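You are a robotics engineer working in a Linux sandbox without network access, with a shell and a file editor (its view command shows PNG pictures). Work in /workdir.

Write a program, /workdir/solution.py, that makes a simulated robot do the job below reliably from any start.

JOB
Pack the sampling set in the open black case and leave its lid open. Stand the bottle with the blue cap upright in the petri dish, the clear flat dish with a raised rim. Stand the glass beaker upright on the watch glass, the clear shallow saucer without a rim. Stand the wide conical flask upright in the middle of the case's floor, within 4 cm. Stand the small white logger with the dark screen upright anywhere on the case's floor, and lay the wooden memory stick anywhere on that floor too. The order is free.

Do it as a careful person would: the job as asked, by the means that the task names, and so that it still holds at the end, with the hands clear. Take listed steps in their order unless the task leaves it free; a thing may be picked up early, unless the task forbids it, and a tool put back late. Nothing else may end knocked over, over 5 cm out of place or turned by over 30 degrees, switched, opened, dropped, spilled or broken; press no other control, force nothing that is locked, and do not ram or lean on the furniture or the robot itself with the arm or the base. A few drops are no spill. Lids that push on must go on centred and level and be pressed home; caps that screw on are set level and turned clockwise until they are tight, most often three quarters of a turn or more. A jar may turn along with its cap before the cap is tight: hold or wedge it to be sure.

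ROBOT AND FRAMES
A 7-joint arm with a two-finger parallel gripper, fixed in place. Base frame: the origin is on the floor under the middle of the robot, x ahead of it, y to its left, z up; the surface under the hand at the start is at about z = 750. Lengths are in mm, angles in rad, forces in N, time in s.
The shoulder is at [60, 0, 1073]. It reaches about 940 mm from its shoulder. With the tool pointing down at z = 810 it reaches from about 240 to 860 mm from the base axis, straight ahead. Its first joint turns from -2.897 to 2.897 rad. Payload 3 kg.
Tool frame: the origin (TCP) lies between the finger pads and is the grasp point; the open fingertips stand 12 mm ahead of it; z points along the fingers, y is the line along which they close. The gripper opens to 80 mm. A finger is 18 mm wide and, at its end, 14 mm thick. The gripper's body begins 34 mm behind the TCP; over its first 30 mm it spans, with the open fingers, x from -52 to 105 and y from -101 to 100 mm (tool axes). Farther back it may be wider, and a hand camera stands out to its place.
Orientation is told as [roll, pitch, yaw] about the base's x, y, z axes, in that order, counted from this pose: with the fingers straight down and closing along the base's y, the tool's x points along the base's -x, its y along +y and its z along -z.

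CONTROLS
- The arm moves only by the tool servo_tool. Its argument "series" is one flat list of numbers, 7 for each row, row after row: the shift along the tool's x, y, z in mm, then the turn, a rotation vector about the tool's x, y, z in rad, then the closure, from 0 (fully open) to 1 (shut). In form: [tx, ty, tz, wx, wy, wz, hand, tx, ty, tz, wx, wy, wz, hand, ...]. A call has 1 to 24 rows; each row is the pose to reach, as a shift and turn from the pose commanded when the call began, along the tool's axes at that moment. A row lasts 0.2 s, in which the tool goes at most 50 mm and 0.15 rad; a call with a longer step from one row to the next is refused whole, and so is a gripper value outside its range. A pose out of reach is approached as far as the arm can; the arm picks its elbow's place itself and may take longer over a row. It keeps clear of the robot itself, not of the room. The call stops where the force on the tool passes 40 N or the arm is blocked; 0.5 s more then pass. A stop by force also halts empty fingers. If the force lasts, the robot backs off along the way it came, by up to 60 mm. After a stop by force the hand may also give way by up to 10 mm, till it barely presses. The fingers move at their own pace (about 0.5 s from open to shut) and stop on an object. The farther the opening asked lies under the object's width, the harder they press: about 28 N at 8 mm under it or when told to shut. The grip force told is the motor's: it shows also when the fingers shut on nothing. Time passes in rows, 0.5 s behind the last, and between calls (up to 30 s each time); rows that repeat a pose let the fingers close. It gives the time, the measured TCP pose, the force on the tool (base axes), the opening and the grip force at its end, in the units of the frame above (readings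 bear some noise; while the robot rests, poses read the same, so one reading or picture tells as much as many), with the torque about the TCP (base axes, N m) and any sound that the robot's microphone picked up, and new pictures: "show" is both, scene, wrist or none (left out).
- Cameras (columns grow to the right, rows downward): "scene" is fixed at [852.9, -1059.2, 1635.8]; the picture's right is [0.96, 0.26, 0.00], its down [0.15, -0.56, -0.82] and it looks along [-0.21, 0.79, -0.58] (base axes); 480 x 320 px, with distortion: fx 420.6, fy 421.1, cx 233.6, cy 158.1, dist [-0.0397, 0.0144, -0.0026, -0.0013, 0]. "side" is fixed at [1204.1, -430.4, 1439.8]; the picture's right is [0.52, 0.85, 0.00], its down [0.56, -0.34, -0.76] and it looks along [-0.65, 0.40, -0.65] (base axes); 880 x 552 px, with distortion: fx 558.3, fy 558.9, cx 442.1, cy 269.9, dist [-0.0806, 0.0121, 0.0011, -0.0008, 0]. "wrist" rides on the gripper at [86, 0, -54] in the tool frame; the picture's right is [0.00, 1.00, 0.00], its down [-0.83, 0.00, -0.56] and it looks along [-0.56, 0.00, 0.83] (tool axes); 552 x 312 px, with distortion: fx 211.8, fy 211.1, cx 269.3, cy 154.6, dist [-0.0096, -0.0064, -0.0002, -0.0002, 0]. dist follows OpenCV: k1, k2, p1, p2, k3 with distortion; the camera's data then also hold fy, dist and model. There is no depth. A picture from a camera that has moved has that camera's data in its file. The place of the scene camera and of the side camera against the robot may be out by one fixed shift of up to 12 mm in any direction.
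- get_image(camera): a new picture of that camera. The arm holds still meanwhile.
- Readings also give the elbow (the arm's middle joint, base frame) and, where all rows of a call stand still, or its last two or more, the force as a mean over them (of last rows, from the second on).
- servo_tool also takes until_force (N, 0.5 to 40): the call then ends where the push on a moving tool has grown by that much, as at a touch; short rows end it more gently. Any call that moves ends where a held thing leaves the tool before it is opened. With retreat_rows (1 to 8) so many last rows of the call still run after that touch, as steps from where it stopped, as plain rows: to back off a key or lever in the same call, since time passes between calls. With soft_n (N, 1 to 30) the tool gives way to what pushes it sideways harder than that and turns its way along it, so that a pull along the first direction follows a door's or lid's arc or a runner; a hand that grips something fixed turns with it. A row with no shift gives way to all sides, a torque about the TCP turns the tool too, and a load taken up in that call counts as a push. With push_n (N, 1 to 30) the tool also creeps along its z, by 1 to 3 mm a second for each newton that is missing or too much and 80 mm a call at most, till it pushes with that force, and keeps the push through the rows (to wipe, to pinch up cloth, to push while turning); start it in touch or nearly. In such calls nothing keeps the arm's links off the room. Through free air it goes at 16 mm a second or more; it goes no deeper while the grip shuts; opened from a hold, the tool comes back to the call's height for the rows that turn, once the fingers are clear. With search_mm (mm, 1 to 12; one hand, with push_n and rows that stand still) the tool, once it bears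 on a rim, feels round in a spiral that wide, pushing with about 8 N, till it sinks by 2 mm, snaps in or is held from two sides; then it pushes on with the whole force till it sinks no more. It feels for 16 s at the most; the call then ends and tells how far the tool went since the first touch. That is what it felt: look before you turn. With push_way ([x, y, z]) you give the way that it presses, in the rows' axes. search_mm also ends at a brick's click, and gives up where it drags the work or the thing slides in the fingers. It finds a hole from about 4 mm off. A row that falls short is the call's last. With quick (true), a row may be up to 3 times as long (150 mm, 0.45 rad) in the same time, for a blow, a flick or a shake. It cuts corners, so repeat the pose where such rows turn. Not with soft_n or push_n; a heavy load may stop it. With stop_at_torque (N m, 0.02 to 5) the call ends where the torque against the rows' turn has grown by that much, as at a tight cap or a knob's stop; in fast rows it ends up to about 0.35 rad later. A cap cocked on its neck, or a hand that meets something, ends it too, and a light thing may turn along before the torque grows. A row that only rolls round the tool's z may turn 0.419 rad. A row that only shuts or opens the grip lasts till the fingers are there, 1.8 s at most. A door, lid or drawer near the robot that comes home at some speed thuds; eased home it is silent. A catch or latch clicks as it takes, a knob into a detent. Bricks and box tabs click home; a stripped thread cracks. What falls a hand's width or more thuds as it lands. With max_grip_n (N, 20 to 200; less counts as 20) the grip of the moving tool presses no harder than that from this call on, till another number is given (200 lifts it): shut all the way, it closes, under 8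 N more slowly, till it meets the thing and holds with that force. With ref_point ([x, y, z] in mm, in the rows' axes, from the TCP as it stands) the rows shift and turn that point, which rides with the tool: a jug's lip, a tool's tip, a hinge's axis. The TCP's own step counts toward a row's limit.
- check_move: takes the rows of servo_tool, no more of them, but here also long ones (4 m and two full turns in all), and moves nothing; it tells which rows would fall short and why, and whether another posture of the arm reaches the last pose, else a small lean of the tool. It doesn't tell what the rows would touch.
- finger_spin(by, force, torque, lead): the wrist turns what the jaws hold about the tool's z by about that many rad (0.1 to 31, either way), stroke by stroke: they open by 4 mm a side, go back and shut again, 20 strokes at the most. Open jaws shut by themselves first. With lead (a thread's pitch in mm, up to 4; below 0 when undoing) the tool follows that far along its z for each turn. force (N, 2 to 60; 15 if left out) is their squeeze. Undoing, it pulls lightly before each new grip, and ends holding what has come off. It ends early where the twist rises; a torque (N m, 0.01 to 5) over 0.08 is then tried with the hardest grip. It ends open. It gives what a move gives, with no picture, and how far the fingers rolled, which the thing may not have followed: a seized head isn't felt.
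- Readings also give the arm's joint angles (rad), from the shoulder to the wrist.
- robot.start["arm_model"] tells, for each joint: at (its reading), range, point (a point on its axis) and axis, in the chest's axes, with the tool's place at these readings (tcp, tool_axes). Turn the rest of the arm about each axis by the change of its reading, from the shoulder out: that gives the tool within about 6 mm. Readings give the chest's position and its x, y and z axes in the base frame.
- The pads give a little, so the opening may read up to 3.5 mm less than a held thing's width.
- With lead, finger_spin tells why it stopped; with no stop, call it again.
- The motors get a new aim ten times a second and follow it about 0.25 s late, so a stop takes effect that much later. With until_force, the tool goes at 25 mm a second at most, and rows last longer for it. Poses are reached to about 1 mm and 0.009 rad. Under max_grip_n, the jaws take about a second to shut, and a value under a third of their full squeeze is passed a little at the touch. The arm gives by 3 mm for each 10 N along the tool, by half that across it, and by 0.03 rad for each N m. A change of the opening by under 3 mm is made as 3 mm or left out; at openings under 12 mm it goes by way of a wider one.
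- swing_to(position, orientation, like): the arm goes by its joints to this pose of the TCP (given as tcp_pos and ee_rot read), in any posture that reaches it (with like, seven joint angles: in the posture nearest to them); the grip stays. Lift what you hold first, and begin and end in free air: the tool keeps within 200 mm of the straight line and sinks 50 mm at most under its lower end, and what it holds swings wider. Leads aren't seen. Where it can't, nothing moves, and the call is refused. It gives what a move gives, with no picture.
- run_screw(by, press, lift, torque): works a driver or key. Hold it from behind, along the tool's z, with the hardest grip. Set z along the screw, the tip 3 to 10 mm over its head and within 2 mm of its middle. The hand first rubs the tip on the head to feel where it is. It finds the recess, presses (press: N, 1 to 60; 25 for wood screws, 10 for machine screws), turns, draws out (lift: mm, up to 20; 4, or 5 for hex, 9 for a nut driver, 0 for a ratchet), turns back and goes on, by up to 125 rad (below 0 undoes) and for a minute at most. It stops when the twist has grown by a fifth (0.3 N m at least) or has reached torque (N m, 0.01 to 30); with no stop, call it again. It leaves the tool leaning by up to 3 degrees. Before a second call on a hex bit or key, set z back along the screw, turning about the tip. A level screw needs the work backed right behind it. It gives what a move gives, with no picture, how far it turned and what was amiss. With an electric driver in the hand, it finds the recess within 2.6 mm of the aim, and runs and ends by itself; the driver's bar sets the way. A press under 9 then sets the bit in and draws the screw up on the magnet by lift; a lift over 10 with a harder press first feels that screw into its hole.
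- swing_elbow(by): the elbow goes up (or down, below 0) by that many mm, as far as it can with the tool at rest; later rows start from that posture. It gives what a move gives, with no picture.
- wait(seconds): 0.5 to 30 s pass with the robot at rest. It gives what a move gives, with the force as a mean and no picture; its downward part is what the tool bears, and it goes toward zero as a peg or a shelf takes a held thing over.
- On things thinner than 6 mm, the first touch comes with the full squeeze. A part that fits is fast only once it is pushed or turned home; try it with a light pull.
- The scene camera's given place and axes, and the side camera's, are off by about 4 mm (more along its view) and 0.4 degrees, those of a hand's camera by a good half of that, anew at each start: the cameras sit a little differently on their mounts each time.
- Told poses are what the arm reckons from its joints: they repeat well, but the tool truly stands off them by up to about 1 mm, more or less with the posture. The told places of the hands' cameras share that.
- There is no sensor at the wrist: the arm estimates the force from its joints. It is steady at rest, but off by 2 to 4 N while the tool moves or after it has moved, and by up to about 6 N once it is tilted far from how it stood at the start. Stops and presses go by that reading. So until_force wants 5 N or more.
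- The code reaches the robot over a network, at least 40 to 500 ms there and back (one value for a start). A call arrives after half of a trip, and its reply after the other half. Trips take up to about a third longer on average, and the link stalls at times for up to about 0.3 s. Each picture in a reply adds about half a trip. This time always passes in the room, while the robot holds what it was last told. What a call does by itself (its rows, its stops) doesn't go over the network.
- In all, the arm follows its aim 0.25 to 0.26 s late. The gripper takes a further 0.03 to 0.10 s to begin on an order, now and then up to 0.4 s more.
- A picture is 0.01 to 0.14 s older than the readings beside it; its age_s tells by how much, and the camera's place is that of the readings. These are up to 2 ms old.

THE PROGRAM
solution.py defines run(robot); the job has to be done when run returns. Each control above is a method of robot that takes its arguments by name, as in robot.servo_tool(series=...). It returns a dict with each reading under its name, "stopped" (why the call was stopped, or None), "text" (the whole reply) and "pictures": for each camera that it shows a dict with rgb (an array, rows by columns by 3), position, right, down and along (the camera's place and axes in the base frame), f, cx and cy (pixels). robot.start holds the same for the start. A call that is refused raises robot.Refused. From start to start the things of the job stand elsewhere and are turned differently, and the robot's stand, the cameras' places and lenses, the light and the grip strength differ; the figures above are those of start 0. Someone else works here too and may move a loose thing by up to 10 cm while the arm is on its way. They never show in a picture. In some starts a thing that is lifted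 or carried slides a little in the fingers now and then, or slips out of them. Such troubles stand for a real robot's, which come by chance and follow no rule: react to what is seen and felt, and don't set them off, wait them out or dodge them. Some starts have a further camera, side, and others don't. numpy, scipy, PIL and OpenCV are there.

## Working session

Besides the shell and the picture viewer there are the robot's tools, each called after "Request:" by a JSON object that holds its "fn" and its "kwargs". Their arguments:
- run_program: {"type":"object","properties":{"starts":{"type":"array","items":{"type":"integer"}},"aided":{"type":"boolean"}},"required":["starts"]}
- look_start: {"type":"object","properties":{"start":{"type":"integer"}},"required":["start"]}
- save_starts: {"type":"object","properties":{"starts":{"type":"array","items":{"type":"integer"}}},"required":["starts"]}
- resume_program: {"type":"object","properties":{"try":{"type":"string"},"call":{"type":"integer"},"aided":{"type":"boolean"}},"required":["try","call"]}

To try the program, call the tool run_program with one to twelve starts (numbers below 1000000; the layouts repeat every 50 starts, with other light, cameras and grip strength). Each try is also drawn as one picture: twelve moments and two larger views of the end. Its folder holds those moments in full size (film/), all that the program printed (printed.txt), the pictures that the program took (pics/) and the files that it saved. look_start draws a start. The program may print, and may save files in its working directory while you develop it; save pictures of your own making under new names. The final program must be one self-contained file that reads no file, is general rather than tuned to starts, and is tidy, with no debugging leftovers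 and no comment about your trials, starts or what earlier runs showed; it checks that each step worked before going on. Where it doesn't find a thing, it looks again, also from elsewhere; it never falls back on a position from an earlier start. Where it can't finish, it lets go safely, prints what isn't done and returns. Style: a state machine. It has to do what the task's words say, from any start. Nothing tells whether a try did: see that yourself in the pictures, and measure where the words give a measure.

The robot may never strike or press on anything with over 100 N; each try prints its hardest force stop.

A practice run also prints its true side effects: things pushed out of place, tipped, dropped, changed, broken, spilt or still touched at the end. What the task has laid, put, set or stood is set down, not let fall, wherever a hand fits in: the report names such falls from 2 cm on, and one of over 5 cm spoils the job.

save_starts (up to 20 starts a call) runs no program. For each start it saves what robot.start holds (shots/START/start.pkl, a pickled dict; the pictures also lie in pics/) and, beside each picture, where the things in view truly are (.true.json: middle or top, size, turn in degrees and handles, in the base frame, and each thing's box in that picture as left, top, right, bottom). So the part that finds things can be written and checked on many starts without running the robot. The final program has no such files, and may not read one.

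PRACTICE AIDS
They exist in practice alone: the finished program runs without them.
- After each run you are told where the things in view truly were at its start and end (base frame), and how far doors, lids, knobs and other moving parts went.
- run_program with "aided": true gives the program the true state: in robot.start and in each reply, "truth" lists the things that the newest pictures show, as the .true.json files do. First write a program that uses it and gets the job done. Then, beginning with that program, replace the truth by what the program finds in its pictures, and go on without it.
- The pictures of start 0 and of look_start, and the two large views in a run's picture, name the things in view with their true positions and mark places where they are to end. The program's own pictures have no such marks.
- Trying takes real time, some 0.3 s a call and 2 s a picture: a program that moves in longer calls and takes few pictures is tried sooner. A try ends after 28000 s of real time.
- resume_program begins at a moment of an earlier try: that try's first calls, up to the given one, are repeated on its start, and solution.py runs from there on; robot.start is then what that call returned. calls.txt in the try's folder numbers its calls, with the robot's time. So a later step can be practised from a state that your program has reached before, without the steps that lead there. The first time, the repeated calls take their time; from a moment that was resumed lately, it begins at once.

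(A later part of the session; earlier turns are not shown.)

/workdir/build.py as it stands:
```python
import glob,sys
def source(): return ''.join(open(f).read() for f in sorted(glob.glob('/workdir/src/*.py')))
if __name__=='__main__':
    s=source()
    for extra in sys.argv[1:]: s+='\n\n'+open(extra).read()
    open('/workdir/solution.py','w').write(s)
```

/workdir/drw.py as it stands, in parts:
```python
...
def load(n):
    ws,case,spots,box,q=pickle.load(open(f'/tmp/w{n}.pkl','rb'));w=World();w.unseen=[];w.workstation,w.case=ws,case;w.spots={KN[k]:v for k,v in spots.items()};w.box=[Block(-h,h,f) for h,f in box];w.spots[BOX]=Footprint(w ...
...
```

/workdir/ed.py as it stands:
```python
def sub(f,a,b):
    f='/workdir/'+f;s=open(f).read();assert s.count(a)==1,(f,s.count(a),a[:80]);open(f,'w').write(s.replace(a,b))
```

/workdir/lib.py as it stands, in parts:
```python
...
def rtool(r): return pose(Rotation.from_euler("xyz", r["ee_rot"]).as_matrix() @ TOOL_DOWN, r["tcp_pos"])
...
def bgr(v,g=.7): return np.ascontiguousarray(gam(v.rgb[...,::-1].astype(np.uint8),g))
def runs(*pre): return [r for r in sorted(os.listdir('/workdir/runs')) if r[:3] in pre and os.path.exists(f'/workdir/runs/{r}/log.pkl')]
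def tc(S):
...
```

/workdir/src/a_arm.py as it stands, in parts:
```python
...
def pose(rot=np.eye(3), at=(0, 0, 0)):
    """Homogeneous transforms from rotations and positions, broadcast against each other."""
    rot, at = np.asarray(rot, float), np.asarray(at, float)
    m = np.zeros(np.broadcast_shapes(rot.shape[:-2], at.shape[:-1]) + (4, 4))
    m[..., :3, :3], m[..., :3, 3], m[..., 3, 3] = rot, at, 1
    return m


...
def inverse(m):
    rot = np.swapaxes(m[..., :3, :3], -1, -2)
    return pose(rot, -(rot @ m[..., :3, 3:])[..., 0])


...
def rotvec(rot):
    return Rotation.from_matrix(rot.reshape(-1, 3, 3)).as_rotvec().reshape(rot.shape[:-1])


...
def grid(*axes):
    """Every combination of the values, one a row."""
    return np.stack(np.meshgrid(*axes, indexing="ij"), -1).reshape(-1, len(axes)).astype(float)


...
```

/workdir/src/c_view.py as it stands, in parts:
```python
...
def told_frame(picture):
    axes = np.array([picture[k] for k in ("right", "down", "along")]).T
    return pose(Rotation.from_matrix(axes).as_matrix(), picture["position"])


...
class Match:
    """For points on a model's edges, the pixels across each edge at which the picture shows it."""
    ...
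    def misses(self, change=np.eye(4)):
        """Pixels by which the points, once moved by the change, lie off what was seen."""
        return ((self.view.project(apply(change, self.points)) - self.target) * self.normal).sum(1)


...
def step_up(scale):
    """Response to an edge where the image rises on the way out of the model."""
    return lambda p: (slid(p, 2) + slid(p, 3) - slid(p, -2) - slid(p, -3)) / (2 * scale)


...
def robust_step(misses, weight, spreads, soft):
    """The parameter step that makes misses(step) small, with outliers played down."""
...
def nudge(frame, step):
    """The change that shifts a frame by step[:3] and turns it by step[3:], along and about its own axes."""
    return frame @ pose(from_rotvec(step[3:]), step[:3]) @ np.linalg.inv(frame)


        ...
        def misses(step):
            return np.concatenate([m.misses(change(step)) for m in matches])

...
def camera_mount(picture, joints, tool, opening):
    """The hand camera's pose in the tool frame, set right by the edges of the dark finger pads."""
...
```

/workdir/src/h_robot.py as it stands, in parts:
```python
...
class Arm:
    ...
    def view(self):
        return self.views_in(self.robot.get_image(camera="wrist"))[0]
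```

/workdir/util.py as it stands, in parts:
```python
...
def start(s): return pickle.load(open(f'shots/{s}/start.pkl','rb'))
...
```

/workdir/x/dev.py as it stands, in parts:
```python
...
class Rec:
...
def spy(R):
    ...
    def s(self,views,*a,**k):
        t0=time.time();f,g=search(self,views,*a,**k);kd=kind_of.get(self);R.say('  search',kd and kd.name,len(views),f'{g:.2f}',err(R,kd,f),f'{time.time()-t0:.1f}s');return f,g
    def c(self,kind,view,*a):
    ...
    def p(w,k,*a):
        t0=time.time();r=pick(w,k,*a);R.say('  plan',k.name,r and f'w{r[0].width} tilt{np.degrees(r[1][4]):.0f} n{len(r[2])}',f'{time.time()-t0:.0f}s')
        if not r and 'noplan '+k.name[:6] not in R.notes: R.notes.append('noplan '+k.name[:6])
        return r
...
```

```bash
cd /workdir && sed -n 130,320p src/c_view.py; cat src/d_find.py
```

```text
def search_pattern(views, pattern, chart, allowed, count=12):
    """The level poses at which a pattern of (points, weight) best matches the pictures' dark parts."""
    layers = {}
    maps = [view.darkness() - 0.5 for view in views]
    for z in {p[2] for points, _ in pattern for p in points}:
        laid = [chart.lay(view, image, BENCH_Z + z) for view, image in zip(views, maps)]
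        layers[z] = sum(value * seen for value, seen in laid) / (sum(seen for _, seen in laid) + 0.5)
    found = []
    for yaw in np.radians(np.arange(0, 360, 5)):
        score = 0
        for points, weight in pattern:
            turned = points @ turn(2, yaw).T
            for z in set(points[:, 2]):
                score = score + sum(chart.shifts(layers[z], turned[points[:, 2] == z])) * weight / len(points)
        for at, value in chart.peaks(np.where(allowed(yaw), score, -np.inf)):
            found.append((value, flat_pose(*chart.xy[at], BENCH_Z, yaw)))
    return distinct(found, 20, 0.15, count)


def distinct(scored, apart, turned, count):
    """The best of the (score, frame) pairs, leaving out those close to a better one."""
    kept = []
    for score, frame in sorted(scored, key=lambda pair: -pair[0]):
        if len(kept) < count and not any(np.linalg.norm(frame[:3, 3] - other[:3, 3]) < apart
                                         and np.abs(frame[:3, :3] - other[:3, :3]).max() < turned
                                         for _, other in kept):
            kept.append((score, frame))
    return kept


# ---------------------------------------------------------------- fitting outlines to pictures

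def block_edges(block, eye, spacing=9.0):
    """Points on those edges of a block that face the eye: places, directions, and ways out of the block."""
    local_eye = block.local(eye)
    found = [np.zeros((0, 9))]
    for axis in range(3):
        i, j = (axis + 1) % 3, (axis + 2) % 3
        length = block.half[axis] - 4
        for si, sj in grid([-1, 1], [-1, 1]):
            if si * local_eye[i] > block.half[i] or sj * local_eye[j] > block.half[j]:
                rows = np.zeros((int(2 * length / spacing) + 2, 9))
                rows[:, axis], rows[:, 3 + axis] = np.linspace(-length, length, len(rows)), 1
                rows[:, [i, j]], rows[:, [6 + i, 6 + j]] = (si * block.half[i], sj * block.half[j]), (si, sj)
                found.append(rows)
    rows = np.vstack(found)
    rot = block.frame[:3, :3]
    return apply(block.frame, rows[:, :3]), rows[:, 3:6] @ rot.T, rows[:, 6:] @ rot.T


def ring_edges(frame, radius, z, count=48):
    out = ring(1, 0, count) @ frame[:3, :3].T
    return apply(frame, ring(radius, z, count)), np.cross(frame[:3, 2], out), out


def outline(corners, eye, count=60):
    """Points along the outline of a convex body, as the eye sees it: places, directions and ways out."""
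    rays = corners - eye
    flat = rays @ np.linalg.svd(rays.mean(0)[None])[2].T
    if np.ptp(np.sign(flat[:, 0])) or np.abs(flat[:, 0]).min() < 10:
        return np.zeros((3, 0, 3))
    flat = flat[:, 1:] / flat[:, :1]
    order = cv2.convexHull(flat.astype(np.float32), returnPoints=False)[:, 0]
    order = np.append(order, order[0])
    run = np.append(0, np.cumsum(np.linalg.norm(np.diff(flat[order], axis=0), axis=1)))
    side, share = np.divmod(np.interp((np.arange(count) + 0.5) / count * run[-1], run, np.arange(len(run))), 1)
    first, second = corners[order[side.astype(int)]], corners[order[side.astype(int) + 1]]
    points, along = first + share[:, None] * (second - first), unit(second - first)
    out = unit(np.cross(along, points - eye))
    return points, along, out * np.sign(((points - corners.mean(0)) * out).sum(1))[:, None]


class Match:
    """For points on a model's edges, the pixels across each edge at which the picture shows it."""

    def __init__(self, view, edges, image, response, reach, solids=()):
        points, along, out = edges
        seen = view.sees(points + 0.5 * out, solids)
        points, along, out = points[seen], along[seen], out[seen]
        pixels = view.project(points)
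        tangent = view.project(points + along) - pixels
        tangent /= np.linalg.norm(tangent, axis=1, keepdims=True) + 1e-9
        normal = tangent[:, ::-1] * (1, -1)
        normal *= np.where(((view.project(points + out) - pixels) * normal).sum(1) < 0, -1, 1)[:, None]
        steps = np.arange(-2 * reach - 6, 2 * reach + 7) / 2
        across = pixels[:, None] + steps[:, None] * normal[:, None]
        profile = np.mean([view.read(image, across + k * tangent[:, None]) for k in (-1.5, 0, 1.5)], 0)
        strength = response(profile) * (view.read(view.free, across) > 0.99)
        strength = (strength * (1 - 0.4 * (steps / reach) ** 2))[:, 5:-5]
        rows, best = np.arange(len(points)), np.argmax(strength[:, 1:-1], 1) + 1
        left, top, right = (strength[rows, best + k] for k in (-1, 0, 1))
        shift = steps[5:-5][best] + 0.25 * np.clip((left - right) / np.minimum(left - 2 * top + right, -1e-6), -1, 1)
        self.view, self.points, self.normal = view, points, normal
        self.target = pixels + shift[:, None] * normal
        self.weight = np.clip(top, 0, 1) * (top >= np.maximum(left, right))

    def misses(self, change=np.eye(4)):
        """Pixels by which the points, once moved by the change, lie off what was seen."""
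        return ((self.view.project(apply(change, self.points)) - self.target) * self.normal).sum(1)


def slid(profile, k):
    return np.roll(profile, -k, 1)


def step_up(scale):
    """Response to an edge where the image rises on the way out of the model."""
    return lambda p: (slid(p, 2) + slid(p, 3) - slid(p, -2) - slid(p, -3)) / (2 * scale)


def step_down(scale):
    return step_up(-scale)


def any_step(scale):
    return lambda p: np.abs(step_up(scale)(p))


def ridge(inner, middle, outer):
    """By how much the middle is darker or lighter than both its sides."""
    return np.maximum(np.minimum(inner, outer) - middle, middle - np.maximum(inner, outer))


def line(scale):
    """Response to a thin line."""
    return lambda p: ridge(slid(p, -5), (slid(p, -1) + p + slid(p, 1)) / 3, slid(p, 5)) / scale


def robust_step(misses, weight, spreads, soft):
    """The parameter step that makes misses(step) small, with outliers played down."""
    spreads = np.asarray(spreads, float)
    base = misses(np.zeros(len(spreads)))
    jac = np.column_stack([(misses(1e-3 * row) - base) / 1e-3 for row in np.diag(spreads)])
    step = np.zeros(len(spreads))
    for k in range(6):
        w = weight / (1 + ((base + jac @ step) / (soft * (3 if k < 2 else 1))) ** 2)
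        step = -np.linalg.solve(jac.T @ (jac * w[:, None]) + np.eye(len(step)), jac.T @ (w * base))
    return step * spreads


def nudge(frame, step):
    """The change that shifts a frame by step[:3] and turns it by step[3:], along and about its own axes."""
    return frame @ pose(from_rotvec(step[3:]), step[:3]) @ np.linalg.inv(frame)


LEVEL = (20, 20, 0, 0, 0, 0.2)
SLIDE = (20, 20, 0, 0, 0, 0)
SHIFT = (20, 20, 20, 0, 0, 0)


def fit(frame, views, matcher, freedom, reaches):
    """Fit a model's frame to the views; also the share of its seen edge points that then agree."""
    free = np.flatnonzero(freedom)
    for reach in reaches:
        matches = [m for view in views for m in matcher(view, frame, reach)]
        weight = np.concatenate([m.weight for m in matches] + [[]])
        if weight.sum() < 3:
            return frame, 0.0

        def change(step):
            return nudge(frame, np.bincount(free, step, 6))

        def misses(step):
            return np.concatenate([m.misses(change(step)) for m in matches])

        step = robust_step(misses, weight, np.array(freedom)[free], max(0.6, reach / 5))
        agreed = (weight * (np.abs(misses(step)) < 1.2)).sum() / (len(weight) + 10)
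        frame = change(step) @ frame
    return frame, float(agreed)


PAD_CORNER = (10.0, 8.73, -5.4)


def camera_mount(picture, joints, tool, opening):
    """The hand camera's pose in the tool frame, set right by the edges of the dark finger pads."""
    view = View(picture, joints, opening, told_frame(picture))
    view.free[:] = 1
    x, y, z = PAD_CORNER
    run = np.linspace(2.5, 14, 7)
    rows = np.array([row for side in (1, -1) for d in run for row in (
        (x, side * (opening / 2 + y), z + d, 0, 0, 1, 0, side, 0),
        (x - d, side * (opening / 2 + y), z, 1, 0, 0, 0, side, 0))])
    edges = apply(tool, rows[:, :3]), rows[:, 3:6] @ tool[:3, :3].T, rows[:, 6:] @ tool[:3, :3].T
    for reach in (14, 8, 4, 3):
        match = Match(view, edges, view.grey, step_up(0.2), reach)
        step = robust_step(lambda s: match.misses(inverse(nudge(view.frame, s))),
                           match.weight, (2, 2, 3, 0.004, 0.004, 0.004), max(0.5, reach / 6))
        view.frame = nudge(view.frame, step) @ view.frame
    return inverse(tool) @ view.frame


# ---------------------------------------------------------------- finding the workstation and the case

def rectangle(x0, y0, x1, y1, z, count=8):
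    corners = [(x0, y0, z), (x1, y0, z), (x1, y1, z), (x0, y1, z), (x0, y0, z)]
    return np.vstack([segment(a, b, count + 1)[:-1] for a, b in zip(corners, corners[1:])])


def lid_points(xs, lengths):
    points = apply(HINGE, grid(xs, -np.array(lengths), [-9]))
    points[:, 2] = np.round(points[:, 2])
    return points


WORKSTATION_PATTERN = [
    (np.vstack([rectangle(-138, -195, 286, -44, 20), segment((-100, -119, 20), (250, -119, 20), 8)]), 1.0),
    (grid([15, 90, 170, 250, 323], [15, 70, 130], [90]), 0.7),
    (np.vstack([segment((-175, -200, 0), (-175, 100, 0), 8), segment((-160, -230, 0), (150, -225, 0), 8),
                segment((-160, 5, 0), (-40, 5, 0), 4)]), -1.0),
    (grid([-290, -230], [-230, -120, 0, 120], [0]), -0.5),
]
CASE_PATTERN = [
    (np.vstack([rectangle(-133, -113, 133, 113, 20), grid([-60, 60], [-50, 30], [20])]), 1.0),
    (lid_points([-130, -60, 60, 130], [60, 150, 235]), 0.8),
    (np.vstack([segment((-170, 100, 20), (-170, -130, 20), 8), segment((-150, -150, 20), (150, -150, 20), 9),
                segment((170, 100, 20), (170, -130, 20), 8)]), -1.0),
    (np.vstack([lid_points([-170, 170], [60, 150, 235]), lid_points([-120, -60, 0, 60, 120], [280])]), -0.4),
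]


WORKSTATION_HULLS = [grid([0, 336], [-2, 293], [4, COMPUTER_TOP]),
                     apply(KEYBOARD.frame, np.vstack([grid([-223, 223], [-87], [-8, -3]), grid([-223, 223], [87], [-8, 6])]))]
CASE_HULLS = [rounded(144, 124.5, 12.5, 10, 39), apply(HINGE, rounded(144, 124.5, 12.5, -17, -3) - (0, 125, 0))]


def dark_outline(hulls, blocks, others=()):
    """A matcher for the outlines of dark bodies, which fill the blocks, against the light bench."""
    def matcher(view, frame, reach):
        return [Match(view, outline(apply(frame, hull), view.eye, 80), view.grey, step_up(0.3), reach,
                      placed(blocks[:k] + blocks[k + 1:], frame) + list(others)) for k, hull in enumerate(hulls)]
    return matcher


def best_dark_fit(views, guesses, matcher):
    """Of the scored guesses, the one that fits best: its frame and its share of agreeing edges."""
    fits = [(score, *fit(frame, views, matcher, LEVEL, (10, 6, 4))) for score, frame in guesses]
    return max(fits, key=lambda f: 0.5 * f[0] + f[2])[1:]


def find_workstation(views):
    chart = Chart((450, 0), 950, 12)

    def faces_robot(yaw):
        robot = -chart.xy @ turn(2, yaw)[:2, :2]
        return (robot[..., 1] < -350) & (np.linalg.norm(robot, axis=-1) < 1000)

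    guesses = search_pattern(views, WORKSTATION_PATTERN, chart, faces_robot)
    return best_dark_fit(views, guesses, dark_outline(WORKSTATION_HULLS, [COMPUTER, KEYBOARD]))


def find_case(views, workstation):
    chart = Chart((450, 0), 900, 10)
    cells = chart.points(BENCH_Z + 10)
    room = np.min([s.distance(cells) for s in placed([KEYBOARD, COMPUTER, ANALYSER], workstation)], 0)
    allowed = (room > 110) & (np.abs(np.hypot(cells[..., 0], cells[..., 1]) - 650) < 300)
    guesses = search_pattern(views, CASE_PATTERN, chart, lambda yaw: allowed)
    return best_dark_fit(views, guesses, dark_outline(CASE_HULLS, [CASE_BODY, LID]))
```

```bash
cd /workdir && cat > t39.py <<'E'
from lib import *
ims=[]
for run in ('023_start239','023_start238'):
    log=pickle.load(open(f'runs/{run}/log.pkl','rb'));r=log[0][2];p=r['pictures']['wrist'];tool=rtool(r)
    M=camera_mount(p,np.array(r['joint angles']),tool,r['opening']);M0=inverse(tool)@told_frame(p);D=inverse(M0)@M
    print(run,M0[:3,3],'corr',D[:3,3],np.degrees(rotvec(D[:3,:3])),p['f'],p['cx'],p['cy'],p['dist'])
    ims.append(np.asarray(p['rgb'])[...,::-1])
cv2.imwrite('v/a.png',cv2.resize(np.vstack(ims),None,fx=1.7,fy=1.7))
E
python t39.py
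```

```text
023_start239 [ 84.7   0.9 -55.1] corr [ 0.81 -1.53  0.06] [ 0.01 -0.02  0.  ] 211.8 269.3 154.6 [-0.01 -0.01 -0.   -0.    0.  ]
023_start238 [ 84.8   0.8 -55.3] corr [ 1.12 -4.85 -1.93] [0.14 0.12 0.17] 211.8 269.3 154.6 [-0.01 -0.01 -0.   -0.    0.  ]
```

View /workdir/v/a.png

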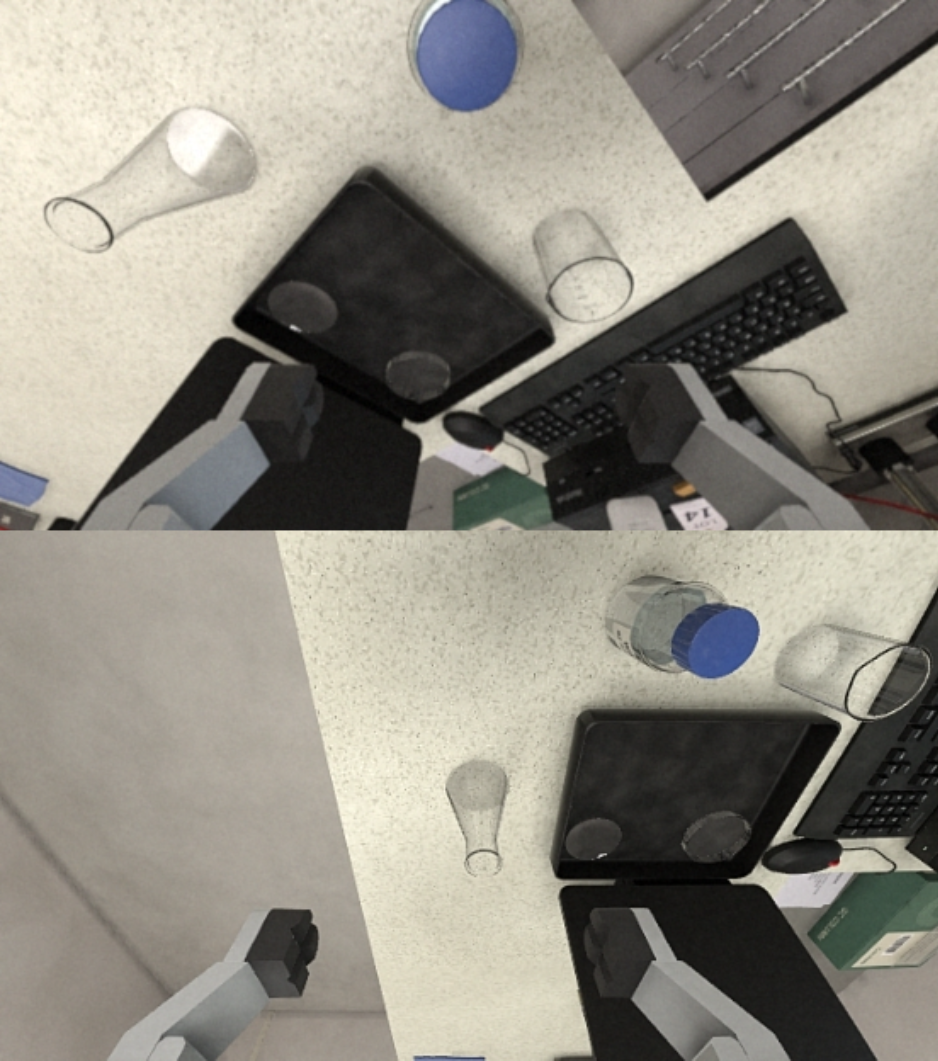

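```bash
cd /workdir && python - <<'E'
from ed import sub
sub('src/c_view.py','''    for reach in (14, 8, 4, 3):
        match = Match(view, edges, view.grey, step_up(0.2), reach)
        step = robust_step(lambda s: match.misses(inverse(nudge(view.frame, s))),
                           match.weight, (2, 2, 3, 0.004, 0.004, 0.004), max(0.5, reach / 6))
        view.frame = nudge(view.frame, step) @ view.frame
    return inverse(tool) @ view.frame
''','''    told, fits = view.frame, []
    for offset in grid([-7, 0, 7], [-7, 0, 7], [-18, -9, 0, 9, 18]):
        view.frame = told @ pose(at=offset)
        for reach in (14, 8, 4, 3):
            match = Match(view, edges, view.grey, step_up(0.2), reach)
            step = robust_step(lambda s: match.misses(inverse(nudge(view.frame, s))),
                               match.weight, (2, 2, 4, 0.004, 0.004, 0.004), max(0.5, reach / 6))
            view.frame = nudge(view.frame, step) @ view.frame
        fits.append(((match.weight / (1 + match.misses() ** 2)).mean() - np.linalg.norm(offset) / 300, view.frame))
    return inverse(tool) @ max(fits, key=lambda f: f[0])[1]
''')
E
cat > t39.py <<'E'
from lib import *
import glob
src=build.source();i=src.index('def camera_mount');j=src.index('# ------',i)
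exec(src[i:j].replace('def camera_mount','def cm2').replace('return inverse(tool) @ max(fits, key=lambda f: f[0])[1]','return inverse(tool) @ max(fits, key=lambda f: f[0])[1],max(f[0] for f in fits),inverse(tool)@fits[22][1],fits[22][0]'))
R={}
for s in range(60): R[s]=start(s)
for r in runs('009','010','012','013','014','015','023'): R[int(r.split('start')[1])]=pickle.load(open(f'runs/{r}/log.pkl','rb'))[0][2]
A=[]
for s,r in R.items():
    p=r['pictures']['wrist'];tool=rtool(r);t0=time.time()
    M,g,M1,g1=cm2(p,np.array(r['joint angles']),tool,r['opening']);M0=inverse(tool)@told_frame(p);D=inverse(M0)@M
    A.append([*D[:3,3],*np.degrees(rotvec(D[:3,:3])),g,*M[:3,3],*M0[:3,3]])
    if np.linalg.norm((M-M1)[:3,3])>.7 or g<.8: print(s,D[:3,3],np.degrees(rotvec(D[:3,:3])),round(g,2),'| single',(inverse(M0)@M1)[:3,3],round(g1,2),f'{time.time()-t0:.1f}s')
A=np.array(A);print(len(A),A.mean(0),A.std(0),np.abs(A).max(0),sep='\n')
E
python t39.py
```

```text
239 [-3.5   1.32  7.6 ] [-0.15 -0.17 -0.11] 0.93 | single [ 0.8  -1.53  0.06] 0.54 0.2s
116
[ -0.02  -0.07  -0.12   0.02  -0.02  -0.04   0.96  85.73   0.05 -55.13  85.61   0.07 -55.07]
[1.38 1.53 2.82 0.04 0.07 0.13 0.01 1.88 1.33 2.36 0.86 0.76 0.21]
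[ 4.33  4.85  9.31  0.15  0.22  0.36  0.98 90.4   3.74 62.57 87.1   1.61 55.6 ]
```

```bash
cd /workdir && python build.py x/dev.py && wc -l solution.py src/*.py && cat sm.sh
```

```text
  2201 solution.py
   198 src/a_arm.py
   132 src/b_shapes.py
   324 src/c_view.py
    68 src/d_find.py
   118 src/d_looks.py
    85 src/d_more.py
   105 src/e_things.py
   179 src/f_plan.py
   200 src/g_world.py
   145 src/g_zroom.py
    78 src/h_robot.py
   177 src/i_scout.py
   294 src/j_job.py
  4304 total
#!/bin/bash
# summary lines of a run group
for d in /workdir/runs/$1_*; do echo "$(basename $d | sed 's/_start/ /') $(grep SUMMARY $d/log.txt | cut -c9-${2:-330})"; done
```

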